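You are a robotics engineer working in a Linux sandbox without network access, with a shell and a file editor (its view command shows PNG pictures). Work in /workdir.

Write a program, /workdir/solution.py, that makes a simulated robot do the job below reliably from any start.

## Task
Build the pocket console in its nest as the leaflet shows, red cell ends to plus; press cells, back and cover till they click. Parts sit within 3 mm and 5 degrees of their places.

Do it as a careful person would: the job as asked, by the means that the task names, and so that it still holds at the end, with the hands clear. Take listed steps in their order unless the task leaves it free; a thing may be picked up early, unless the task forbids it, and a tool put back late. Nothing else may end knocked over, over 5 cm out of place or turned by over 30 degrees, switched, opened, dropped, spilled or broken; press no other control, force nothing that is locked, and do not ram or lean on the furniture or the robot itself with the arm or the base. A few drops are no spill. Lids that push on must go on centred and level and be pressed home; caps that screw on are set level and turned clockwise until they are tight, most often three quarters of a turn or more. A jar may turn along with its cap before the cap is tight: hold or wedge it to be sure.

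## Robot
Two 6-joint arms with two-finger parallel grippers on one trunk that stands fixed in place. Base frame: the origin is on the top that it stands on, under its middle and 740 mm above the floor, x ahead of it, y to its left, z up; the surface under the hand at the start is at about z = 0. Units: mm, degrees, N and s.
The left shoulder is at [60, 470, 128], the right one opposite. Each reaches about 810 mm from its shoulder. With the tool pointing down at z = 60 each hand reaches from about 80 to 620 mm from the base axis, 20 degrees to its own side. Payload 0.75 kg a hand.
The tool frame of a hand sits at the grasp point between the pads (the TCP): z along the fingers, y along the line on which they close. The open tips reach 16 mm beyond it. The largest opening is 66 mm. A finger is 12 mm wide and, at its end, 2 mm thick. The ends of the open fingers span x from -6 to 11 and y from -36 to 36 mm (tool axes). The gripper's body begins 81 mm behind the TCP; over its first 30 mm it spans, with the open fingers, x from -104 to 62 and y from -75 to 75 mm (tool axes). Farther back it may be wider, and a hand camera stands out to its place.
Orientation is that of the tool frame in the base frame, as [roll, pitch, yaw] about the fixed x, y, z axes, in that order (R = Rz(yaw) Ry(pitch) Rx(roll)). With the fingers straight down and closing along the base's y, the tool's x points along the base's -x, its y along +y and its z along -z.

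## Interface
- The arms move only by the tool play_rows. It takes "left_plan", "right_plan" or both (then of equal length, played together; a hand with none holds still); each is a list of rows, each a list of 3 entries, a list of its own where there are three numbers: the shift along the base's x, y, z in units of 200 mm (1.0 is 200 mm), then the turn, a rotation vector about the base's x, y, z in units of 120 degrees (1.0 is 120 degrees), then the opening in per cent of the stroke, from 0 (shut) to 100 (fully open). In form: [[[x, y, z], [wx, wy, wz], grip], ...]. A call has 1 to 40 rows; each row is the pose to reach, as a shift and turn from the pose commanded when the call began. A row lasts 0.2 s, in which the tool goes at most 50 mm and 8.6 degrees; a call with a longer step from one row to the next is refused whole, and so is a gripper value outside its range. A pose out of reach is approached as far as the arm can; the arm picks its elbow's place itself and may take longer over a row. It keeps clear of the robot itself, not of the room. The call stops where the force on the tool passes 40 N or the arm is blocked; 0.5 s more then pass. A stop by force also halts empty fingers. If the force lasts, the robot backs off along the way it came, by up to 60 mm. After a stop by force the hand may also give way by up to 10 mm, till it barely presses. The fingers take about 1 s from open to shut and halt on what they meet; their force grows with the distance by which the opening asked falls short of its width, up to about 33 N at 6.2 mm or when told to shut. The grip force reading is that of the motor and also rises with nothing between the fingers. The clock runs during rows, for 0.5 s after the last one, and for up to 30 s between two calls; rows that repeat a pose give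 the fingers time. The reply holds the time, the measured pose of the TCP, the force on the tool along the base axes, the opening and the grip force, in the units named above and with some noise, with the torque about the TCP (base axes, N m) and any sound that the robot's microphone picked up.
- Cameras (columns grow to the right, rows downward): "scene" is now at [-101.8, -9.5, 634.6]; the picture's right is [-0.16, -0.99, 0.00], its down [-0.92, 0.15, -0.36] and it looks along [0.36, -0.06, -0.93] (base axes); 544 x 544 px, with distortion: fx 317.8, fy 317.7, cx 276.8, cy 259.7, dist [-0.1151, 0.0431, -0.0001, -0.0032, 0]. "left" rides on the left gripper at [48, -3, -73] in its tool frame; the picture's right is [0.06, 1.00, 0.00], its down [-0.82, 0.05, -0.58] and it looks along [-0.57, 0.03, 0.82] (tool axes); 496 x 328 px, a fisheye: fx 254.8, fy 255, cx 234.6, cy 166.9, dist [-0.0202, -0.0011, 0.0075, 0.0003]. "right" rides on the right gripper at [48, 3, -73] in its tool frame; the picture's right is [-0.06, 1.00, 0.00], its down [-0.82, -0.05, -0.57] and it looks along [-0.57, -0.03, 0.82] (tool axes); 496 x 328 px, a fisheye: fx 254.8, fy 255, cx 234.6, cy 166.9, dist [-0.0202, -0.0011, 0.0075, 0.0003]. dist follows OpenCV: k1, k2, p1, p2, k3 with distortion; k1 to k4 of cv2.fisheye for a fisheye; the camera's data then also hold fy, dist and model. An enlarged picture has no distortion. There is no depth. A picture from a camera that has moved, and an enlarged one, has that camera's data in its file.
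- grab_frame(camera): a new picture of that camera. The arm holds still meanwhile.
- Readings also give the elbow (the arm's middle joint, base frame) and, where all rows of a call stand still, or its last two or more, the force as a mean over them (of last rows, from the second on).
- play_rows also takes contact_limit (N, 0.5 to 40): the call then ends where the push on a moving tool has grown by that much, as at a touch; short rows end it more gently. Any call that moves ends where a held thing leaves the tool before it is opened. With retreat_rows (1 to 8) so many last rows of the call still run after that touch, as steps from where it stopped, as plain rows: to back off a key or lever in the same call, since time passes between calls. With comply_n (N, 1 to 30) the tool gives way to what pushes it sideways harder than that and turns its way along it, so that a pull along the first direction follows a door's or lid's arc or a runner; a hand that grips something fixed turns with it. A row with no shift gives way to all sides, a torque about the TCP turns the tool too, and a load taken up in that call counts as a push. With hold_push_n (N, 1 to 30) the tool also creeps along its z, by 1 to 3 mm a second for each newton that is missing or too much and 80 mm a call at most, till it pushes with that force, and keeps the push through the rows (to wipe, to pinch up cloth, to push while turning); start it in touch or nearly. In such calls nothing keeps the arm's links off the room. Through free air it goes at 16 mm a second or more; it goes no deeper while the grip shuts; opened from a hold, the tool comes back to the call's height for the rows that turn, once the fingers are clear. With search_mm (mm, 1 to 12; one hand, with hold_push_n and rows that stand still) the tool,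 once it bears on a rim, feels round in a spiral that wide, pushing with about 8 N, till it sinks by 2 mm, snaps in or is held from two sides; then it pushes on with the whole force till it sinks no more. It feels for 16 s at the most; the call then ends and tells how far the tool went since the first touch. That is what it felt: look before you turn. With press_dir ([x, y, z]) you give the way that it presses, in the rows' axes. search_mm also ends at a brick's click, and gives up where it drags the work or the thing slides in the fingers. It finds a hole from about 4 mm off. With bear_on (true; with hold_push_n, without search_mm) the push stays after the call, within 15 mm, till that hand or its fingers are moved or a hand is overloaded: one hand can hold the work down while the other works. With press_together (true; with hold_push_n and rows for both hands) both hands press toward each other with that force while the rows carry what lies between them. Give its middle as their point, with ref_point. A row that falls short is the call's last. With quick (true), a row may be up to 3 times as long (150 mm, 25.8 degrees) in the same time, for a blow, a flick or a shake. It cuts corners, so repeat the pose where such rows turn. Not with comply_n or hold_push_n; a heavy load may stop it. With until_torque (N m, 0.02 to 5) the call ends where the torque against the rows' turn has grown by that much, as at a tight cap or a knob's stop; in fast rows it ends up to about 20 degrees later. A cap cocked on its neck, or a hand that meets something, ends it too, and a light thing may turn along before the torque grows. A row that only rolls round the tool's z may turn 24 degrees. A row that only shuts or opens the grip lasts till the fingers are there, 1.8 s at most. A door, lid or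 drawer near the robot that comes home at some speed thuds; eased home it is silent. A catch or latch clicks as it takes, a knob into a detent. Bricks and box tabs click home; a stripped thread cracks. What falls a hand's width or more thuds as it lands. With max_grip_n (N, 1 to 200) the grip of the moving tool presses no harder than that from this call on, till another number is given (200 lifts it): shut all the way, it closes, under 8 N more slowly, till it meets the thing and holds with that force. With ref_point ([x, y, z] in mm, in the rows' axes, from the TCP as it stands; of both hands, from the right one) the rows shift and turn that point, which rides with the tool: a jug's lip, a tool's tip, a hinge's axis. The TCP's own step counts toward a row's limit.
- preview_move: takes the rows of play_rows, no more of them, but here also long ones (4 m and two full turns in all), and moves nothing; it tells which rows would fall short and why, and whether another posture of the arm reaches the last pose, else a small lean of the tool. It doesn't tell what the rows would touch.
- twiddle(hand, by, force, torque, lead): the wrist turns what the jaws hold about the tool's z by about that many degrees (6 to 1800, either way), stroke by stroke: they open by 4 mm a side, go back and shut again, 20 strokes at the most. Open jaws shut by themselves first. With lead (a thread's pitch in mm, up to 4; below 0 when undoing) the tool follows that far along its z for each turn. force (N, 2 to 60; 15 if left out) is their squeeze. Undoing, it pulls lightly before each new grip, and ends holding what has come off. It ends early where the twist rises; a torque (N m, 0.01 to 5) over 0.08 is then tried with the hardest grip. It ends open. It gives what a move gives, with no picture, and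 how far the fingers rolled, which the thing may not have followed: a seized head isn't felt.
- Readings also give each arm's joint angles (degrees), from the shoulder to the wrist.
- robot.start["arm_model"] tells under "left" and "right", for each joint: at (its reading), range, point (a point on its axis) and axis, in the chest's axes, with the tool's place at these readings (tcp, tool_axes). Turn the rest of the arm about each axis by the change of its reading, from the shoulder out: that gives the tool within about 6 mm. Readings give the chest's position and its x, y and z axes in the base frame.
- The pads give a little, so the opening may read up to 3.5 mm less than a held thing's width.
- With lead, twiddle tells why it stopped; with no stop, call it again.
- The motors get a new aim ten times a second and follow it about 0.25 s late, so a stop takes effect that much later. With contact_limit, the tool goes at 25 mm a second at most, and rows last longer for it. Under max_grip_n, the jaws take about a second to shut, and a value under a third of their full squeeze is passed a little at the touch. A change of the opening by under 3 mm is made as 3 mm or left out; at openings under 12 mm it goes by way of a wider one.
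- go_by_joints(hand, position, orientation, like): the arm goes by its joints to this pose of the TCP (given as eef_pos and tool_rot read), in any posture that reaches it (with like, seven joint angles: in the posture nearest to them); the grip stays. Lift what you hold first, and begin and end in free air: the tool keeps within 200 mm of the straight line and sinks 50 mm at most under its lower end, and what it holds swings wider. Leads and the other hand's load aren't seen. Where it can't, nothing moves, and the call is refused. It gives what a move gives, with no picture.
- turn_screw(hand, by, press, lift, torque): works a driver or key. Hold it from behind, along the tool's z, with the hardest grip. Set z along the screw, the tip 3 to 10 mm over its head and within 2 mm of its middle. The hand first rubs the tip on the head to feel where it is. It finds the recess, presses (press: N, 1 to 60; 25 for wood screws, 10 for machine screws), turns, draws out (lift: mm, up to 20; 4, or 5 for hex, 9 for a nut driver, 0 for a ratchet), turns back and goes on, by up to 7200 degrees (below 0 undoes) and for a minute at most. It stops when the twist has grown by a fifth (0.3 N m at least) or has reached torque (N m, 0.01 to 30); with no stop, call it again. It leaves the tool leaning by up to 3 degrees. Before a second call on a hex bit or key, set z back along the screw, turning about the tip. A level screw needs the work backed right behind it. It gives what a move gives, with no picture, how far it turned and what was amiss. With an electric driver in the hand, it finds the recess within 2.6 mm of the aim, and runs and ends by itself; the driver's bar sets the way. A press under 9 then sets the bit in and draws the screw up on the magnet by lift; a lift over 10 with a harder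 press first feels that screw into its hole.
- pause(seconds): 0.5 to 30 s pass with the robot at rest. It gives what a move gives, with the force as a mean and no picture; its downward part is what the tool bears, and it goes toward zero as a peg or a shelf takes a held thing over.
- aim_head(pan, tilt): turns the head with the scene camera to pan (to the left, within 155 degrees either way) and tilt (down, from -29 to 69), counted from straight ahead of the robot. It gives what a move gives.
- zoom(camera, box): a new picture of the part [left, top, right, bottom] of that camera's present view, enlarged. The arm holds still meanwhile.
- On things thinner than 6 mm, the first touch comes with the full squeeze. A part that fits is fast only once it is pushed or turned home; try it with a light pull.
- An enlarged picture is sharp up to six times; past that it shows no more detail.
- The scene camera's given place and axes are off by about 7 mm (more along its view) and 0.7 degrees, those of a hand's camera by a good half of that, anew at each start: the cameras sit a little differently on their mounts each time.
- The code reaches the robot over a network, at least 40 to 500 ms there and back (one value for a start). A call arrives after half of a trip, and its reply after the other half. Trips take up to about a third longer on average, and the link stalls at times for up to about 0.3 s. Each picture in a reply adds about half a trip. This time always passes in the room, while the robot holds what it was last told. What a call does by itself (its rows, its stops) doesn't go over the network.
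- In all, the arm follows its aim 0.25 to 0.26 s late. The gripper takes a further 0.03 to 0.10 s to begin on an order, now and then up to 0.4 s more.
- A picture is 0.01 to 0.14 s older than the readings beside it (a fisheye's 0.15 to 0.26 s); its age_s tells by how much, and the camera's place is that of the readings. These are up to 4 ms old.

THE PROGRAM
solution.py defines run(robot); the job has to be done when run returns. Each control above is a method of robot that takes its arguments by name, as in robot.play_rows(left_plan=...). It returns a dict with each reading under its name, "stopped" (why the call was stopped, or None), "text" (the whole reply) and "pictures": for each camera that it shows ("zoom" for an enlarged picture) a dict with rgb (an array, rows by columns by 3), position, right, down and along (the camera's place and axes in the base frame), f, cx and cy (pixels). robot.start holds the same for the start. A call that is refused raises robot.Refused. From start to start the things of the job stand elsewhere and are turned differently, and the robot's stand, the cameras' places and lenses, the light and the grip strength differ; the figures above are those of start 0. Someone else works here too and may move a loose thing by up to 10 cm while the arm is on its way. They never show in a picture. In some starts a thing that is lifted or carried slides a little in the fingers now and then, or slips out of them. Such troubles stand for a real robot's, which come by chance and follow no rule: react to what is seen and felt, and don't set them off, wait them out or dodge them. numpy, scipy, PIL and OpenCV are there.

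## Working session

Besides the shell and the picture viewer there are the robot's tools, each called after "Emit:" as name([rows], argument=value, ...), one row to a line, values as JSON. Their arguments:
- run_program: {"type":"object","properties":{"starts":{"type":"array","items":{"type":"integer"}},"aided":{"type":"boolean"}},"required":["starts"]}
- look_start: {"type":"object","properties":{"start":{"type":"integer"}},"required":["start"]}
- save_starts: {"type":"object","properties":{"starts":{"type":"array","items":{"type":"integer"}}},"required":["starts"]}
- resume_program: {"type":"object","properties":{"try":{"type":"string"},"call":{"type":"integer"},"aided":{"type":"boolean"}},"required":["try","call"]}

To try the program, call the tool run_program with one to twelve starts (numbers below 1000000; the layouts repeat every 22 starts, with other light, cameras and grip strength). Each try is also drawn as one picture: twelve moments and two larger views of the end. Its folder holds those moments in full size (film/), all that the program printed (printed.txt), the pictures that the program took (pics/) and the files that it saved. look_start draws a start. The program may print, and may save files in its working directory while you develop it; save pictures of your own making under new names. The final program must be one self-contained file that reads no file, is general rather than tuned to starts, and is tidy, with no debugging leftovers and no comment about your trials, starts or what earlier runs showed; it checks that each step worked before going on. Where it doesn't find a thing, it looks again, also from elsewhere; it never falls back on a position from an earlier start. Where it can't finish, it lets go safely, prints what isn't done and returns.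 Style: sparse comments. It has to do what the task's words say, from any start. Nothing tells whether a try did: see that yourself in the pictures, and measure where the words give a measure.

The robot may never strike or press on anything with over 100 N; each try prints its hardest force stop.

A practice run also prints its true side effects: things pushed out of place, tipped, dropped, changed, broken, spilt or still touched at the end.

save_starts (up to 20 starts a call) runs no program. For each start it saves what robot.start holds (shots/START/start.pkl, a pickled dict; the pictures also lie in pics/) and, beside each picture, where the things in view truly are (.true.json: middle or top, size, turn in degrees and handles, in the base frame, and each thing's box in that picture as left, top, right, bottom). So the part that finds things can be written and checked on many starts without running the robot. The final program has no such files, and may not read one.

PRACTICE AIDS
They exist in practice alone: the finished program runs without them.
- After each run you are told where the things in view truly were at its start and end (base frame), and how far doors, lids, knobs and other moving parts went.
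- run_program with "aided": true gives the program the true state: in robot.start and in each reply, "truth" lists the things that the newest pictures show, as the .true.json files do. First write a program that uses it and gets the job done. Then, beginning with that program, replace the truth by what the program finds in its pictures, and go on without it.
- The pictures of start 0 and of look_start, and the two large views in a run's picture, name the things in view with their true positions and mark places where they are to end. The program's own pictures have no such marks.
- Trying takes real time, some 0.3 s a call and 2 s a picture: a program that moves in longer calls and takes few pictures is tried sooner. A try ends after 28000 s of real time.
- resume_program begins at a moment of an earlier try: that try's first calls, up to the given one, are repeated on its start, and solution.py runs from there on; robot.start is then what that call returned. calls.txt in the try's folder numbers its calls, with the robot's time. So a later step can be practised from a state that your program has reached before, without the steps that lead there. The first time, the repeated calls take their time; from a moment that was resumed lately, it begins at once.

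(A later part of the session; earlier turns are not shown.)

```bash
cd /workdir; cat src/a_geom.py src/b_kin.py src/c_cam.py src/d_shape.py
```

```text
from functools import lru_cache

import cv2
import numpy as np
from scipy import ndimage
from scipy.linalg import block_diag
from scipy.spatial.transform import Rotation


# ---------------------------------------------------------------- geometry

def rot(vector_deg):
    return cv2.Rodrigues(np.radians(np.asarray(vector_deg, float)))[0]


def rotvec(R):
    return np.degrees(Rotation.from_matrix(R[:3, :3]).as_rotvec())


def pose(p=(0, 0, 0), R=None):
    T = np.eye(4)
    T[:3, 3] = p
    if R is not None:
        T[:3, :3] = R
    return T


def turn(x=0.0, y=0.0, z=0.0):
    return pose(R=rot([x, y, z]))


def shift(x=0.0, y=0.0, z=0.0):
    return pose([x, y, z])


def inv(T):
    return pose(-T[:3, :3].T @ T[:3, 3], T[:3, :3].T)


def apply(T, points):
    return np.asarray(points, float) @ T[:3, :3].T + T[:3, 3]


def unit(v):
    v = np.asarray(v, float)
    return v / np.maximum(np.linalg.norm(v, axis=-1, keepdims=True), 1e-12)


def wrap(angle, period=360.0):
    return (angle + period / 2) % period - period / 2


def heading(T):
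    return np.degrees(np.arctan2(T[1, 0] - T[0, 1], T[0, 0] + T[1, 1]))


def lean(T):
    return np.degrees(np.arccos(np.clip(T[2, 2], -1, 1)))


def between(a, b):
    axis = np.cross(a, b)
    return rot(unit(axis) * np.degrees(np.arctan2(np.linalg.norm(axis), np.dot(a, b))))


def blend(A, B, s):
    return pose(A[:3, 3] + s * (B[:3, 3] - A[:3, 3]), rot(s * rotvec(B[:3, :3] @ A[:3, :3].T)) @ A[:3, :3])


def gap(A, B):
    return np.concatenate([B[:3, 3] - A[:3, 3], rotvec(B[:3, :3] @ A[:3, :3].T)])


def nudge(T, d):
    return pose(T[:3, 3] + d[:3], rot(d[3:]) @ T[:3, :3])


DOWN = turn(y=180)


class Chain:
    """The six moving joints of one arm, in the base frame."""

    def __init__(self, model, chest):
        live = [i for i, (low, high) in enumerate(model["range"]) if high > low]
        self.live = live
        self.at = np.array(model["at"])[live]
        self.range = np.array(model["range"])[live]
        self.point = apply(chest, np.array(model["point"])[live])
        self.axis = unit(np.array(model["axis"])[live] @ chest[:3, :3].T)
        axes = Rotation.from_matrix(np.array(model["tool_axes"]).T).as_matrix()
        self.tool = chest @ pose(model["tcp"], axes)

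    def forward(self, q):
        T, points, axes = np.eye(4), [], []
        for point, axis, angle in zip(self.point, self.axis, q - self.at):
            points.append(apply(T, point))
            axes.append(T[:3, :3] @ axis)
            R = rot(axis * angle)
            T = T @ pose(point - R @ point, R)
        T = T @ self.tool
        axes = np.array(axes)
        jacobian = np.vstack([np.radians(np.cross(axes, T[:3, 3] - points)).T, axes.T])
        return T, jacobian

    def fk(self, q):
        return self.forward(q)[0]

    def ik(self, T, q):
        q = np.array(q, float)
        for _ in range(60):
            now, jacobian = self.forward(q)
            step = np.linalg.lstsq(jacobian, gap(now, T), rcond=1e-5)[0]
            size = np.abs(step).max()
            q += step * min(1.0, 15.0 / max(size, 1e-9))
            if size < 1e-4:
                break
        return q


# ---------------------------------------------------------------- pictures

class View:
    """A picture with its lens; T is the camera's pose in the frame that is worked in."""

    def __init__(self, data):
        self.rgb = np.asarray(data["rgb"])
        self.f = np.array([data["f"], data.get("fy", data["f"])], float)
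        self.c = np.array([data["cx"], data["cy"]], float)
        self.k = np.asarray(data["dist"], float) if "dist" in data else None
        self.fisheye = data.get("model") == "fisheye"
        u, _, v = np.linalg.svd(np.array([data["right"], data["down"], data["along"]], float).T)
        self.T = pose(data["position"], u @ v)
        self.size = np.array(self.rgb.shape[1::-1])

    def pixel(self, local):
        xy = local[..., :2] / np.maximum(local[..., 2:], 1e-3)
        if self.k is not None:
            k, r2 = self.k, np.sum(xy ** 2, -1, keepdims=True) + 1e-12
            if self.fisheye:
                a = np.arctan(np.sqrt(r2))
                xy = xy / np.sqrt(r2) * a * (1 + k[0] * a ** 2 + k[1] * a ** 4 + k[2] * a ** 6 + k[3] * a ** 8)
            else:
                cross = 2 * xy[..., :1] * xy[..., 1:]
                xy = xy * (1 + k[0] * r2 + k[1] * r2 ** 2) + cross * k[[2, 3]] + (r2 + 2 * xy ** 2) * k[[3, 2]]
        return xy * self.f + self.c

    def project(self, points):
        return self.pixel(apply(inv(self.T), points))

    def rays(self, pixels):
        xy = (np.asarray(pixels, float) - self.c) / self.f
        if self.k is not None:
            flat = xy.reshape(-1, 1, 2)
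            undo = cv2.fisheye.undistortPoints if self.fisheye else cv2.undistortPoints
            xy = undo(flat, np.eye(3), self.k).reshape(xy.shape)
        return unit(np.concatenate([xy, np.ones_like(xy[..., :1])], -1)) @ self.T[:3, :3].T

    def on_level(self, pixels, z):
        d = self.rays(pixels)
        return self.T[:3, 3] + d * (z - self.T[2, 3]) / np.minimum(d[..., 2:], -1e-3)

    def inside(self, pixels, margin=0):
        return np.all((pixels >= margin) & (pixels <= self.size - 1 - margin), -1)


# ---------------------------------------------------------------- solid models

class Solid:
    """A convex body between two outlines with equally many corners, less any holes."""

    def __init__(self, low, high, colour=None, holes=(), traced=True):
        self.low, self.high = np.array(low, float), np.array(high, float)
        self.colour, self.holes, self.traced = colour, list(holes), traced
        corners = np.vstack([self.low, self.high])
        self.middle = corners.mean(0)
        self.radius = np.linalg.norm(corners - self.middle, axis=1).max()
        low2, high2 = np.roll(self.low, -1, 0), np.roll(self.high, -1, 0)
        caps = [np.cross(ring, np.roll(ring, -1, 0)).sum(0) for ring in (self.low, self.high)]
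        normals = unit(np.vstack([np.cross(high2 - self.low, self.high - low2), caps]))
        on = np.vstack([(self.low + high2) / 2, self.low.mean(0), self.high.mean(0)])
        self.normals = normals * np.where(np.sum(normals * (on - self.middle), 1) < 0, -1, 1)[:, None]
        self.offsets = (corners @ self.normals.T).max(0)
        n = len(self.low)
        side = self.normals[:n]
        self.edges = np.concatenate([
            np.stack([self.high, high2, side, np.tile(self.normals[-1], (n, 1))], 1),
            np.stack([self.low, low2, side, np.tile(self.normals[-2], (n, 1))], 1),
            np.stack([self.low, self.high, side, np.roll(side, 1, 0)], 1)])
        if np.linalg.norm(self.high.mean(0) - self.low.mean(0)) < 0.15:
            self.edges = self.edges[:n]

    def moved(self, T):
        return Solid(apply(T, self.low), apply(T, self.high), self.colour,
                     [h.moved(T) for h in self.holes], self.traced)

    def span(self, origin, rays):
        slope = rays @ self.normals.T
        t = (self.offsets - self.normals @ origin) / np.where(np.abs(slope) < 1e-9, 1e-9, slope)
        ins, outs = np.where(slope < -1e-9, t, -1e9), np.where(slope >= -1e-9, t, 1e9)
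        return ins.max(1), outs.min(1), ins.argmax(1), outs.argmin(1)

    def hit(self, origin, rays):
        t, end, face, _ = self.span(origin, rays)
        normal = self.normals[face]
        spans = [(h, *h.span(origin, rays)) for h in self.holes]
        for hole, a, b, _, out in spans * min(len(spans), 2):
            through = (a <= t + 1e-2) & (b > t) & (b > a)
            t = np.where(through, b, t)
            normal[through] = -hole.normals[out[through]]
        return np.where((t < end - 2e-2) & (t > 0), t, np.inf), normal

    def depth(self, points):
        """How far points lie inside (negative: at least that far outside)."""
        d = (self.offsets - points @ self.normals.T).min(-1)
        for hole in self.holes:
            d = np.minimum(d, -hole.depth(points))
        return d


def prism(outline, z0, z1, colour=None, top=None, **more):
    outline = np.asarray(outline, float)
    top = outline if top is None else np.asarray(top, float)
    return Solid(np.c_[outline, np.full(len(outline), z0)], np.c_[top, np.full(len(top), z1)], colour, **more)


def block(x0, x1, y0, y1, z0, z1, colour=None, **more):
    return prism([(x0, y0), (x1, y0), (x1, y1), (x0, y1)], z0, z1, colour, **more)


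def slab(x, y, dx, dy, z0, z1, colour=None, **more):
    return block(x - dx / 2, x + dx / 2, y - dy / 2, y + dy / 2, z0, z1, colour, **more)


def circle(x, y, r, n=32):
    a = (np.arange(n) + 0.5) * 2 * np.pi / n
    return np.c_[np.cos(a), np.sin(a)] * r * (1 + 3.3 / n ** 2) + (x, y)


def disc(x, y, r, z0, z1, colour=None, r1=None, **more):
    n = 32 if r > 4 else 20
    return prism(circle(x, y, r, n), z0, z1, colour, circle(x, y, r1 or r, n), **more)


class Shape:
    def __init__(self, solids):
        self.solids = solids
        self.middles = np.array([s.middle for s in solids])
        self.radii = np.array([s.radius for s in solids])
        traced = [(p, p is not s) for s in solids if s.traced for p in [s] + s.holes if p.traced]
        self.edges = np.concatenate([p.edges for p, _ in traced]) if traced else np.zeros((0, 4, 3))
        self.hollow = np.concatenate([np.full(len(p.edges), h) for p, h in traced] + [np.zeros(0, bool)])
        self.corners = np.vstack([np.vstack([s.low, s.high]) for s in solids])

    def depth(self, points):
        return np.max([s.depth(points) for s in self.solids], 0)


def cast(bodies, origin, rays):
    """Distance, shaded colour and body number of what each ray meets; bodies are (shape, pose)."""
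    distance, colour, owner = np.full(len(rays), np.inf), np.full((len(rays), 3), np.nan), np.full(len(rays), -1)
    for number, (shape, T) in enumerate(bodies):
        o, d = apply(inv(T), origin), rays @ T[:3, :3]
        to = shape.middles - o
        near = np.sum(to ** 2, 1) - (d @ to.T) ** 2 < shape.radii ** 2
        for k in np.flatnonzero(near.any(0)):
            solid, which = shape.solids[k], np.flatnonzero(near[:, k])
            t, normal = solid.hit(o, d[which])
            first = t < distance[which]
            which = which[first]
            distance[which], owner[which] = t[first], number
            light = 0.62 + 0.38 * (normal[first] @ T[2, :3])
            colour[which] = np.nan if solid.colour is None else np.outer(light, solid.colour)
    return distance, colour, owner


# ---------------------------------------------------------------- fitting models to edges

class Trace:
    """Points on a model's edges that a view should show, with the colour step expected across each."""

    def __init__(self, view, shape, T, others=(), count=500):
        self.view = view
        eye = view.T[:3, 3]
        a, b, n1, n2 = shape.edges.transpose(1, 0, 2)
        toward = apply(inv(T), eye) - (a + b) / 2
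        f1, f2 = np.sum(n1 * toward, 1) > 0, np.sum(n2 * toward, 1) > 0
        sharp = np.sum(n1 * n2, 1) < 0.85
        usable = np.where(sharp, f1 | f2 | shape.hollow, (f1 != f2) & ~shape.hollow)
        reach = np.linalg.norm(np.cross(b - a, unit(toward)), axis=1) / np.linalg.norm(toward, axis=1)
        ends = np.cumsum(reach * view.f[0] * usable)
        at = np.arange(1.0, ends[-1], max(2.5, ends[-1] / 12000))
        edge = np.searchsorted(ends, at)
        part = (ends[edge] - at) / (ends - np.r_[0, ends[:-1]])[edge]
        points = a[edge] + (b - a)[edge] * part[:, None]
        local = apply(inv(view.T) @ T, points)
        keep = np.flatnonzero(view.inside(view.pixel(local), 4) & (local[:, 2] > 15))
        if len(keep) > 2 * count:
            keep = keep[np.linspace(0, len(keep) - 1, 2 * count).astype(int)]
        self.edge, self.part, self.points = edge[keep], part[keep], points[keep]
        self.tangents = unit(b - a)[self.edge]
        self.step, self.weight = np.zeros((len(keep), 3)), np.ones(len(keep))
        if not len(keep):
            return
        px, normal = self.place(T)
        world = apply(T, self.points)
        rays = np.vstack([unit(world - eye), view.rays(px + 1.2 * normal), view.rays(px - 1.2 * normal)])
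        distance, colour, owner = cast([(shape, T), *others], eye, rays)
        distance, colour, owner = distance.reshape(3, -1), colour.reshape(3, -1, 3), owner.reshape(3, -1)
        own = np.linalg.norm(world - eye, axis=1)
        step = colour[1] - colour[2]
        size = np.linalg.norm(step, axis=1)
        drop = np.abs(np.minimum(distance[1], 1e4) - np.minimum(distance[2], 1e4)) > 1.5 + 6 * own / view.f[0]
        touches = (np.abs(distance[1:] - own) < 0.6 + 5 * own / view.f[0]) & (owner[1:] == 0)
        covered = ((distance[1:] < own - 1.0) & (owner[1:] > 0)).any(0)
        plain = size < 12
        self.step = np.nan_to_num(unit(step)) * ~plain[:, None]
        self.weight = np.where(plain, 0.4, np.clip(np.nan_to_num(size, nan=70) / 70, 0.5, 1.0))
        self.select((distance[0] > own - 0.35) & touches.any(0) & ~covered & (~plain | drop))

    def select(self, keep):
        for name in ("edge", "part", "points", "tangents", "step", "weight"):
            setattr(self, name, getattr(self, name)[keep])

    def place(self, T):
        M = inv(self.view.T) @ T
        px = self.view.pixel(apply(M, self.points))
        along = unit(self.view.pixel(apply(M, self.points + 0.1 * self.tangents)) - px)
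        return px, np.c_[-along[:, 1], along[:, 0]]

    def response(self, px, normal, offsets):
        """The strength of the expected edge at offsets (points, n, 2) from each point."""
        at = (px[:, None] + offsets).astype(np.float32)
        gx, gy = (cv2.remap(g, at, None, cv2.INTER_LINEAR) for g in gradients(self.view))
        g = gx * normal[:, None, :1] + gy * normal[:, None, 1:]
        size = np.linalg.norm(g, axis=2)
        aligned = size / (np.sqrt(np.sum(gx ** 2 + gy ** 2, 2)) + 0.3)
        signed = np.einsum("pnc,pc->pn", g, self.step)
        signed = np.maximum(signed, 0) ** 2 / (size + 1e-6)
        return np.where(self.step.any(1)[:, None], signed, 0.7 * size) * aligned ** 2

    def match(self, T, reach):
        """Finds the edge across each point, within reach pixels."""
        px, normal = self.place(T)
        s = np.arange(-np.ceil(reach) - 1, np.ceil(reach) + 1.5)
        r = self.response(px, normal, s[None, :, None] * normal[:, None])
        peak = (r[:, 1:-1] >= r[:, :-2]) & (r[:, 1:-1] > r[:, 2:])
        k = 1 + np.argmax(peak * np.sqrt(r[:, 1:-1]) * np.exp(-0.7 * (s[1:-1] / reach) ** 2), 1)
        i = np.arange(len(k))
        before, here, after = r[i, k - 1], r[i, k], r[i, k + 1]
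        off = s[k] + np.clip(0.5 * (after - before) / np.maximum(2 * here - before - after, 1e-6), -0.5, 0.5)
        self.normal, self.found = normal, px + off[:, None] * normal
        self.strength = np.clip((here - 0.8) / 2.0, 0, 1) * peak[i, k - 1]
        return off

    def misses(self, T):
        return np.sum((self.view.project(apply(T, self.points)) - self.found) * self.normal, 1)


def gradients(view):
    if not hasattr(view, "gradients"):
        smooth = cv2.GaussianBlur(view.rgb.astype(np.float32), (0, 0), 0.9)
        view.gradients = [cv2.Sobel(smooth, -1, 1 - k, k) / 8 for k in (0, 1)]
    return view.gradients


def scale(view, point):
    """Pixels per millimetre at a point."""
    return view.f[0] / np.linalg.norm(point - view.T[:3, 3])


class Fit:
    """A pose with the share of the model's edges that agree, and how well each direction is known."""

    def __init__(self, T, score=0.0, count=0, information=None, centre=None):
        self.T, self.score, self.count, self.information, self.centre = T, score, count, information, centre


def fit(views, shape, T, others=(), reach=2.0, spread=(5, 5, 5, 5, 5, 5), prior=None, count=500, centre=None):
    """Moves a model onto the edges in the views. spread: how far (mm, degrees) it may be from prior.

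    others are the bodies round it, or a function that gives them for a view.
    """
    prior = T if prior is None else prior
    middle = shape.corners.mean(0) if centre is None else centre
    around = others if callable(others) else lambda view: others
    to_middle, stiffness = shift(*middle), np.diag(1.0 / np.square(spread))
    traces, traced_at, H = [], None, stiffness
    size = np.linalg.norm(shape.corners - middle, axis=1).max()
    for turn_number in range(12):
        moved = np.inf if traced_at is None else np.abs(gap(traced_at, T) * np.repeat([1, size / 57], 3)).max()
        if moved > 0.8 or (turn_number == 6 and moved > 0.2):
            traces = [Trace(v, shape, T, around(v), count) for v in views]
            traces, traced_at = [t for t in traces if len(t.points) > 5], T
        if not traces:
            return Fit(T)
        spans = [max(reach * scale(t.view, apply(T, t.points.mean(0))), 2.5) for t in traces]
        for trace, span in zip(traces, spans):
            trace.match(T, span)
        slopes = []
        for trace in traces:
            base = trace.misses(T)
            slopes.append(np.array([trace.misses(nudge(T @ to_middle, d) @ inv(to_middle)) - base
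                                    for d in 0.01 * np.eye(6)]).T / 0.01)
        misses, d = [t.misses(T) for t in traces], np.zeros(6)
        off = gap(prior @ to_middle, T @ to_middle)
        for soft in (1.0, 0.5, 0.3, 0.3):
            H, g = stiffness.copy(), stiffness @ off
            for trace, span, J, miss in zip(traces, spans, slopes, misses):
                w = trace.weight * trace.strength / (1 + ((miss + J @ d) / (soft * span)) ** 2) ** 2
                w = w * min(1.0, 150 / len(w)) / max(1.0, span / 5) ** 2
                H += J.T @ (J * w[:, None])
                g += J.T @ (w * miss)
            d = -np.linalg.solve(H, g)
        T = nudge(T @ to_middle, d) @ inv(to_middle)
        if max(spans) <= 2.5 and np.abs(d).max() < 0.03:
            break
        reach *= 0.6
    agree = total = 0.0
    for trace in traces:
        close = np.abs(trace.match(T, 2.5)) < max(1.2, 0.18 * scale(trace.view, apply(T, middle)))
        agree += np.sum(trace.weight * trace.strength * close)
        total += trace.weight.sum()
    return Fit(T, agree / total, total, H, apply(T, middle))


def slide(view, shape, T, others=(), reach=15.0, turns=(0,), count=200):
    """Tries a model at shifts across the view, and turned about the upright; gives the best pose and its merit."""
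    trace, best = Trace(view, shape, T, others, count), (T, 0.0)
    if len(trace.points) < 6:
        return best
    middle = apply(T, trace.points.mean(0))
    span = reach * scale(view, middle)
    grid = np.linspace(-span, span, 2 * int(np.clip(span / 2.0, 2, 14)) + 1)
    pitch = grid[1] - grid[0]
    offsets = np.stack(np.meshgrid(grid, grid), -1).reshape(1, -1, 2)
    coarse = View.__new__(View)
    coarse.__dict__ = dict(view.__dict__)
    if pitch > 2.2:
        smooth = cv2.GaussianBlur(view.rgb.astype(np.float32), (0, 0), 0.45 * pitch)
        coarse.gradients = [cv2.Sobel(smooth, -1, 1 - k, k) / 8 * pitch / 2 for k in (0, 1)]
    trace.view = coarse
    for angle in turns:
        turned = shift(*middle) @ turn(z=angle) @ shift(*-middle) @ T
        r = trace.response(*trace.place(turned), offsets)
        merit = trace.weight @ (r / (r + 5.0)) / trace.weight.sum()
        k = np.argmax(merit)
        if merit[k] > best[1]:
            at = view.project(middle)
            eye, swing = view.T[:3, 3], between(*view.rays([at, at + offsets[0, k]]))
            best = shift(*(eye + swing @ (middle - eye) - middle)) @ turned, merit[k]
    return best
```

```bash
cd /workdir; cat src/e_models.py src/f_arm.py
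```

```text
# ---------------------------------------------------------------- the kit
# Frames: x away from the robot, y to its left, z up, each part as it lies in the finished console.

MAT, TAN, PURPLE, STEEL, IVORY = (120, 165, 148), (205, 192, 168), (140, 95, 195), (170, 174, 184), (215, 212, 202)
ORANGE, TEAL, RED, GREEN = (225, 120, 52), (30, 140, 145), (205, 55, 55), (35, 115, 62)
WHITE, GREY, SLATE, DARK, BLACK = (215, 217, 222), (160, 163, 170), (92, 96, 110), (62, 62, 68), (46, 46, 50)
SIGNS = (-1, 1)
FLOOR, WALL = 22.0, 31.75


def face_shape():
    cuts = [slab(0, 0, 33.2, 44.2, 19.9, FLOOR), disc(9, 42, 5.55, 19, FLOOR + 0.02), disc(1, 57, 5.55, 19, FLOOR + 0.02),
            slab(-3, -50, 21.9, 7.9, 19, FLOOR), slab(-3, -50, 7.9, 21.9, 19, FLOOR)]
    solids = [slab(0, 0, 58, 144, 20, FLOOR, PURPLE, holes=cuts),
              slab(0, 0, 33.2, 44.2, 19.1, 19.2, (160, 168, 162), traced=False),
              block(-29, -27.15, -72, 72, FLOOR, WALL, PURPLE), block(27.15, 29, -40.5, 40.5, FLOOR, WALL, PURPLE),
              disc(-16, 47, 10.2, FLOOR, 24.45, PURPLE, holes=[disc(-16, 47, 9.33, FLOOR, 24.45)])]
    solids += [disc(x, y, 7.37, FLOOR - 0.03, FLOOR + 0.04, paint, holes=[disc(x, y, 5.55, 20, 23, traced=False)])
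               for x, y, paint in ((9, 42, (55, 165, 175)), (1, 57, ORANGE))]
    solids += [slab(-20.5 + 3 * i, 47, 1.2, 11.1, FLOOR - 0.03, FLOOR + 0.04, DARK) for i in range(4)]
    for x, y in ((19.5, 30), (-19.1, -32)):
        solids += [disc(x, y, 2.9, FLOOR, 32, PURPLE), disc(x, y, 1.5, 32, 35.2, PURPLE),
                   disc(x, y, 1.5, 35.2, 36.9, PURPLE, r1=0.45)]
    for b in SIGNS:
        solids += [block(-27.15, 29, b * 70.15, b * 72, FLOOR, WALL, PURPLE),
                   block(27.15, 29, b * 63.5, b * 70.15, FLOOR, WALL, PURPLE),
                   block(21.8, 23, b * 42, b * 62, FLOOR, 25.5, PURPLE),
                   disc(17, b * 66, 2.15, FLOOR, 32, PURPLE), disc(-21, b * 65.7, 2.15, FLOOR, 32, PURPLE)]
        for a in SIGNS:
            solids += [block(a * 20.5, a * 21.7, b * 19.1, b * 25.5, FLOOR, 25.7, PURPLE),
                       block(a * 15, a * 20.5, b * 25.5, b * 26.7, FLOOR, 25.7, PURPLE),
                       block(a * 25.2, a * 26.9, b * 20, b * 28, FLOOR, 34.4, PURPLE),
                       block(a * 12, a * 20, b * 68.2, b * 69.9, FLOOR, 34.4, PURPLE)]
    return Shape(solids)


def nest_shape():
    clamps = [clamp for s in SIGNS for clamp in (block(s * 30.2, s * 37, -25.9, 25.9, 14.5, 24.3, IVORY),
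                                                 block(-19.9, 19.9, s * 73, s * 80, 14.5, 24.3, IVORY))]
    return Shape([slab(0, 0, 94.1, 182.3, 0, 14.5, STEEL)] + clamps)


def tray_shape(x, y, stands):
    solids = [slab(0, 0, 2 * x, 2 * y, 0, 4, TAN), block(x + 1, x + 14, -38, 38, 0, 30, traced=False)]
    for s in SIGNS:
        solids += [block(s * x, s * (x - 2.65), -y, y, 4, 9.9, TAN),
                   block(2.65 - x, x - 2.65, s * y, s * (y - 2.65), 4, 9.9, TAN)]
    return Shape(solids + stands)


def key_tray_shape():
    stands = [(54, -14, 21.7, 21.7), (-2, 56, 15.7, 15.7), (-2, 18, 10.6, 10.6), (-2, -14.4, 10.6, 10.6),
              (-50.6, 34, 9.8, 21.9), (-50.6, -30, 9.8, 21.9), (54, -60, 18, 18), (-2, -58, 10, 25.8)]
    return tray_shape(89.8, 94.8, [slab(*stand, 4, 10, TAN) for stand in stands]
                      + [slab(52, 46, 32, 42, 4, 10, TAN, traced=False)])


def board_tray_shape():
    cradles = [slab(x, y, 16, 5, 4, 12, TAN, traced=False) for x in (-56, -88) for y in (-61, -31)]
    return tray_shape(124.7, 94.8, cradles)


def speaker_shape():
    return Shape([disc(0, 0, 9, 0, 2.5), disc(0, 0, 9, 2.5, 4.5, r1=5.8), disc(0, 0, 5.7, 4.5, 8),
                  disc(0, 0, 4.1, 8, 8.1, DARK)])


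def screen_shape():
    return Shape([slab(0, 0, 39.5, 49.5, 0.1, 7.15, (120, 115, 108)), slab(0, 0, 39.5, 49.5, 7.1, 7.2, WHITE, traced=False),
                  block(-19.75, -8.8, -13.1, 13.1, 7.2, 7.28, (220, 140, 70))])


def round_key_shape(paint):
    return Shape([disc(0, 0, 3.7, 0, 1, paint, r1=4.83), disc(0, 0, 4.83, 1, 5.2, paint),
                  disc(0, 0, 6.32, 5.2, 11, paint, holes=[disc(0, 0, 4.34, 7.5, 11)])])


def cross_key_shape():
    return Shape([slab(0, 0, 20.8, 6.8, 0, 5.5, DARK), slab(0, 0, 6.8, 20.8, 0, 5.5, DARK),
                  disc(0, 0, 12.52, 5.5, 11, DARK, holes=[disc(0, 0, 9.55, 7.8, 11)])])


def shoulder_key_shape():
    return Shape([block(-1.2, 3.9, -10.6, 10.6, 0, 9.4, GREY), block(-3.85, -1.2, -12.9, 12.9, 0, 9.4, GREY)])


def oval_pad_shape():
    a = np.linspace(0, np.pi, 17)
    end = np.c_[7.35 * np.cos(a), 7.35 * np.sin(a) + 8.45]
    solids = [prism(np.vstack([end, -end]), 3.2, 6.25, WHITE)]
    for y in (-8.5, 8.5):
        solids += [disc(0, y, 2.16, 6.25, 6.45, DARK), disc(0, y, 3.5, 0, 3.2, WHITE, traced=False)]
    return Shape(solids)


def round_pad_shape():
    dots = [disc(x, y, 2.16, 6.3, 6.5, DARK) for x, y in ((7.5, 0), (0, 7.5), (-7.5, 0), (0, -7.5))]
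    return Shape([disc(0, 0, 12.57, 3.5, 5.7, WHITE), disc(0, 0, 12.57, 5.7, 6.3, WHITE, r1=11.97),
                  disc(0, 0, 8.5, 0, 3.5, WHITE, traced=False)] + dots)


def board_shape():
    solids = [slab(0, 0, 48, 134, 0, 1.55, GREEN, holes=[disc(19.5, 30, 2, -1, 1.55), disc(-19.1, -32, 2, -1, 1.55)]),
              slab(4, -48, 14, 14, 1.55, 3.05, BLACK), slab(-4, 44, 15.9, 7.7, 1.55, 3.55, BLACK),
              slab(-18.9, -48, 8.1, 9.3, 1.55, 5.2)] + [disc(x, 58, 3.15, 1.55, 8.1, (25, 35, 70)) for x in (-2, 10)]
    for x in (-13, 13):
        solids += [slab(x, 0, 11, 45.2, 1.55, 2.3, BLACK), block(x - 6.55, x + 6.55, -24.75, -22.55, 9.8, 10.7, RED)]
        for b in SIGNS:
            solids.append(block(x - 6.5, x + 6.5, b * 22.6, b * 24.7, 1.55, 10.6, BLACK))
            solids += [block(x + a * 5.6, x + a * 7.1, b * 13, b * 19, 1.55, 7.6, BLACK) for a in SIGNS]
    return Shape(solids)


def cell_shape():
    pieces = [disc(0, 0, 5, -21.2, -10.1, RED), disc(0, 0, 5, -10.1, 21.6, DARK), disc(0, 0, 1.8, -22.2, -21.2, traced=False)]
    return Shape([piece.moved(turn(x=-90)) for piece in pieces])


def back_shape():
    cuts = [slab(0, 0, 43, 52, 14.7, 16.6), slab(0, 0, 54.3, 140.3, -1, 14.8, traced=False)]
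    return Shape([slab(0, 0, 57.8, 143.8, 0, 16.6, PURPLE, holes=cuts)])


def cover_shape():
    return Shape([slab(0, 0, 46.4, 56.2, 3.5, 7, SLATE), slab(0, 0, 42, 51, 0, 3.5, SLATE, traced=False)])


@lru_cache(maxsize=None)
def jaws(width):
    """Both fingers in the hand's frame, whose origin lies between their ends."""
    solids = []
    for s in SIGNS:
        def cut(x0, x1, y0, y1):
            return [(x, s * (width / 2 + y)) for x, y in ((x0, y0), (x1, y0), (x1, y1), (x0, y1))]
        waist = cut(-19.3, 13.1, 3.95, 19.5)
        solids += [prism(waist, -40, 0, BLACK, cut(-5.04, 5.04, -0.13, 1.45)),
                   prism(cut(-27, 18, 6.2, 24), -62, -40, BLACK, waist, traced=False),
                   prism(cut(10, 27, 6, 24), -68, -54, BLACK, cut(10, 25, 5.5, 23), traced=False)]
    shape = Shape(solids)
    outer = shape.edges[:, :2, 2].max(1) > -39
    shape.edges, shape.hollow = shape.edges[outer], shape.hollow[outer]
    return shape


TABLE = Shape([block(-400, 900, -900, 900, -30, 0, MAT, traced=False)]), np.eye(4)


# ---------------------------------------------------------------- the arms

class Trouble(Exception):
    """A step did not work out."""


TIP = pose([3.7, 0, 15.3], rot([0, 0.4, 0]))


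class Calibration:
    """Kalman filter for each arm's joint offsets and for where the fixtures stand."""

    def __init__(self):
        self.x, self.P, self.slots = np.zeros(0), np.zeros((0, 0)), {}

    def add(self, key, value, spread):
        self.slots[key] = slice(len(self.x), len(self.x) + len(value))
        self.x, self.P = np.r_[self.x, value], block_diag(self.P, np.diag(np.square(spread)))

    def errors(self, arm, x=None):
        p = (self.x if x is None else x)[self.slots[arm]]
        return p[:6], TIP @ nudge(np.eye(4), p[6:])

    def hand(self, arm, q, x=None):
        offsets, tip = self.errors(arm, x)
        return arm.chain.fk(q + offsets) @ tip

    def place(self, fixture, x=None):
        p = (self.x if x is None else x)[self.slots[fixture]]
        return shift(*p[:3]) @ turn(z=p[3])

    def observe(self, arm, q, fixture, found):
        """Takes in a fit of a fixture made from joints q, and gives it back as the new estimate sees it."""
        held = inv(self.hand(arm, q)) @ found.T
        centre = shift(*apply(inv(found.T), found.centre))

        def miss(x):
            return gap(self.hand(arm, q, x) @ held @ centre, self.place(fixture, x) @ centre)

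        slot = self.slots[fixture]
        self.P[slot, slot] += np.diag(np.square([0.15, 0.15, 0.02, 0.05]))
        noise = 4 * np.linalg.inv(found.information) + np.diag(np.square([0.3, 0.3, 0.3, 0.12, 0.12, 0.12]))
        x = self.x
        for _ in range(2):
            r = miss(x)
            J = np.array([miss(x + 0.01 * e) - r for e in np.eye(len(x))]).T / 0.01
            r = r + J @ (self.x - x)
            S = J @ self.P @ J.T + noise
            surprise = r @ np.linalg.solve(S, r)
            S = S + noise * max(0.0, surprise / 12 - 1)
            gain = self.P @ J.T @ np.linalg.inv(S)
            x = self.x - gain @ r
        self.x, self.P = x, self.P - gain @ J @ self.P
        return self.hand(arm, q) @ held


class Arm:
    """Moves one hand in the calibrated frame, making up for each joint's sag and friction."""

    BAND = np.array([0.17, 0.95, 0.4, 0.1, 0.13, 0.12])
    STIFFNESS = np.array([130.0, 265.0, 227.0, 78.0, 100.0, 20.0])
    SPEED = 30.0

    def __init__(self, robot, side, calibration):
        start = robot.start
        self.robot, self.side, self.calibration = robot, side, calibration
        chest = pose(start["chest position"], Rotation.from_matrix(np.array(start["chest axes"]).T).as_matrix())
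        self.chain = Chain(start["arm_model"][side], chest)
        self.base = self.chain.point[1]
        calibration.add(self, np.zeros(12), [0.8, 0.6, 0.4, 3, 3, 3, 0.4, 0.4, 0.6, 0.25, 0.25, 0.25])
        self.read(start)
        self.camera = inv(TIP) @ inv(self.tool) @ View(start["pictures"][side]).T
        self.lens = View(start["pictures"][side])
        self.command, self.opening, self.load = self.tool, 66.0, None
        self.play_of = np.c_[np.zeros(6), self.BAND]
        self.doubt = np.array([np.diag([0.5 ** 2, (0.25 * band) ** 2]) for band in self.BAND])

    def read(self, reply):
        side = self.side
        self.tool = pose(reply[side + "_eef_pos"],
                         Rotation.from_euler("xyz", reply[side + "_tool_rot"], degrees=True).as_matrix())
        self.q = self.chain.ik(self.tool, np.array(reply[side + "_joint angles"])[self.chain.live])
        self.width, self.reply = reply[side + "_grip_width"], reply

    @property
    def hand(self):
        return self.calibration.hand(self, self.q)

    def solve(self, T, near=None):
        """Joint readings that put the hand at T with the wrist unflipped, or None."""
        offsets, tip = self.calibration.errors(self)
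        tool = T @ inv(tip)
        if near is None:
            out = tool[:3, 3] - 220 * tool[:3, 2] - self.base
            waist = self.chain.at[0] + self.chain.axis[0, 2] * wrap(np.degrees(
                np.arctan2(out[1], out[0]) - np.arctan2(*(self.chain.point[4] - self.base)[1::-1])))
            near = np.array([waist, 0.0, 110.0, 0.0, 70.0, 0.0])
            axis = self.chain.forward(near)[1][3:, 5]
            level = between(tool[:3, 2], self.chain.fk(near)[:3, 2]) @ tool[:3, :3]
            near[5] = rotvec(level @ self.chain.fk(near)[:3, :3].T) @ axis
        q = self.chain.ik(tool, near + offsets)
        if np.abs(gap(self.chain.fk(q), tool)).max() > 0.01:
            return None
        q = wrap(q - offsets)
        within = np.all((q > self.chain.range[:, 0] + 4) & (q < self.chain.range[:, 1] - 4))
        return q if within and abs(q[3]) < 100 and q[4] > 18 else None

    def joints(self, T, near=None):
        q = self.solve(T, near)
        if q is None:
            raise Trouble(f"the {self.side} arm cannot reach {np.round(T[:3, 3])}")
        return q

    def line(self, a, b, speed):
        """Joint readings from a to b that keep the fingertips on a straight line."""
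        A, B = self.chain.fk(a) @ TIP, self.chain.fk(b) @ TIP
        length = np.linalg.norm(B[:3, 3] - A[:3, 3])
        path = []
        for s in np.linspace(0, 1, 1 + max(1, int(np.ceil(max(length / speed, np.abs(b - a).max() / 7.0)))))[1:]:
            q = a + s * (b - a)
            if length > 15 and s < 1:
                on_line = pose(A[:3, 3] + s * (B[:3, 3] - A[:3, 3]), (self.chain.fk(q) @ TIP)[:3, :3])
                q = self.chain.ik(on_line @ inv(TIP), q)
            path.append(q)
        return path

    def send(self, aims):
        """Plays joint aims as rows; False if the arm was stopped."""
        poses, last = [], self.command
        for aim in aims:
            T = self.chain.fk(aim)
            d = gap(last, T)
            n = int(max(np.linalg.norm(d[:3]) / 48, np.linalg.norm(d[3:]) / 8.4)) + 1
            poses += [blend(last, T, (i + 1) / n) for i in range(n)]
            last = T
        while poses:
            steps = []
            while poses and len(steps) < 40 and not (steps and np.linalg.norm(steps[-1][3:]) > 165):
                last = poses.pop(0)
                steps.append(gap(self.command, last))
            rows = [[(d[:3] / 200).tolist(), (d[3:] / 120).tolist(), self.opening / 0.66] for d in steps]
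            self.command = last
            self.read(self.robot.play_rows(**{self.side + "_plan": rows}))
            if self.reply["stopped"]:
                return False
        return True

    def forget_command(self):
        self.command = self.tool
        self.play_of[:, 0] = 0
        self.doubt[:, 0, 0] += 0.5 ** 2

    def follow(self, path, learn=True):
        """Goes along joint readings, leaning into each joint's friction on the way and easing off at the end."""
        bias, band = self.play_of.T
        aims, way, last = [], np.zeros(6), self.q
        for q in path:
            way = np.where(np.abs(q - last) > 0.012, np.sign(q - last), way)
            aims.append(q - bias + way * band)
            last = q
        travel = np.abs(np.diff([self.q] + path, axis=0)).sum(0)
        done = self.send(aims + aims[-1:] * 2 + [last - bias])
        miss = self.q - last
        if not done or (learn and np.abs(miss).max() > 4):
            self.forget_command()
            raise Trouble(f"the {self.side} arm was held up: {self.reply['stopped'] or 'it fell short'}")
        for j in range(6):
            self.doubt[j] += np.diag([0.015 ** 2 + (0.012 * min(travel.max(), 30)) ** 2, 0.004 ** 2])
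            if learn and way[j]:
                h = np.array([1.0, -way[j]])
                noise = 0.04 ** 2 + (0.03 * min(travel.max(), 3)) ** 2
                gain = self.doubt[j] @ h / (h @ self.doubt[j] @ h + noise)
                self.play_of[j] += gain * miss[j]
                self.doubt[j] -= np.outer(gain, h @ self.doubt[j])
        self.play_of[:, 1] = np.clip(self.play_of[:, 1], 0.3 * self.BAND, 1.8 * self.BAND)

    def move(self, *poses, speed=SPEED, learn=True):
        path = [self.q]
        for T in poses:
            far = np.linalg.norm(gap(self.calibration.hand(self, path[-1]), T)[3:]) > 30
            path += self.line(path[-1], self.joints(T, None if far else path[-1]), speed)
        if len(path) > 2:
            path.insert(-1, 0.25 * path[-2] + 0.75 * path[-1])
        self.follow(path[1:], learn)

    def fine(self, T, slack=0.6):
        """Joints for a small move to T; the shoulder, which sticks most, rests if the hand turns under slack degrees."""
        q, exact = self.q.copy(), self.joints(T, self.q)
        offsets, tip = self.calibration.errors(self)
        weight = np.array([10, 10, 10, 1, 1, 2])
        for _ in range(3):
            tool, J = self.chain.forward(q + offsets)
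            J[:3] += np.radians(np.cross(J[3:].T, tool[:3, :3] @ tip[:3, 3]).T)
            free = [0, 2, 3, 4, 5]
            q[free] += np.linalg.lstsq(J[:, free] * weight[:, None], gap(tool @ tip, T) * weight, rcond=None)[0]
        return q if np.linalg.norm(gap(self.calibration.hand(self, q), T)[3:]) < slack else exact

    def settle(self, T, within=0.25, slack=0.6):
        for _ in range(6):
            d = gap(self.hand, T)
            if np.linalg.norm(d[:3]) < within and np.linalg.norm(d[3:]) < slack + 0.15:
                break
            self.follow(self.line(self.q, self.fine(T, slack), 5.0))

    def set_opening(self, width):
        self.opening = float(np.clip(round(width), 0, 66))
        self.send([self.chain.ik(self.command, self.q)] * 2)

    def picture(self, point=None, radius=0.0):
        """The hand camera's whole picture, or an enlarged one of a ball round a point."""
        self.lens.T = self.hand @ self.camera
        if point is None:
            view = View(self.robot.grab_frame(camera=self.side)["pictures"][self.side])
        else:
            view = enlarge(self.robot, self.side, self.lens, point, radius)
        view.T = self.lens.T
        view.jaws = jaws(round(2 * self.width) / 2), self.hand
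        return view

    def find_fingers(self):
        """Measures how the camera sits on the hand."""
        views = []
        for width in (66, 24):
            self.set_opening(width)
            tips = [apply(self.hand, [0, y, -4]) for y in ((-33, 33) if width > 30 else (0,))]
            views.append([self.picture(tip, 24) for tip in tips])
            for view in views[-1]:
                view.T = self.camera
        starts = [shift(x, y, z) for x, y, z in ((0, 0, 0), (4, 4, 0), (4, -4, 0), (-4, 4, 0), (-4, -4, 0))]
        spread = (5, 5, 5, 0.4, 0.4, 0.4)
        rough = max((fit(views[0], jaws(66), T, reach=4, spread=spread, prior=np.eye(4), count=150) for T in starts),
                    key=lambda found: found.score)
        fits = [fit(group, jaws(width), rough.T, reach=1, spread=spread, prior=np.eye(4), centre=np.zeros(3))
                for group, width in zip(views, (66, 24))]
        if min(found.score for found in fits) < 0.6:
            raise Trouble(f"the {self.side} fingers were not made out")
        total = sum(found.information for found in fits)
        mean = np.linalg.solve(total, sum(found.information @ gap(np.eye(4), found.T) for found in fits))
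        self.camera = inv(nudge(np.eye(4), mean)) @ self.camera
        self.set_opening(66)


def enlarge(robot, camera, lens, point, radius):
    half = np.clip(radius * scale(lens, point), lens.size[0] / 12, lens.size.min() / 2 - 1)
    u, v = np.clip(lens.project(point), half, lens.size - half)
    box = [float(edge) for edge in (u - half, v - half, u + half, v + half)]
    return View(robot.zoom(camera=camera, box=box)["pictures"]["zoom"])
```

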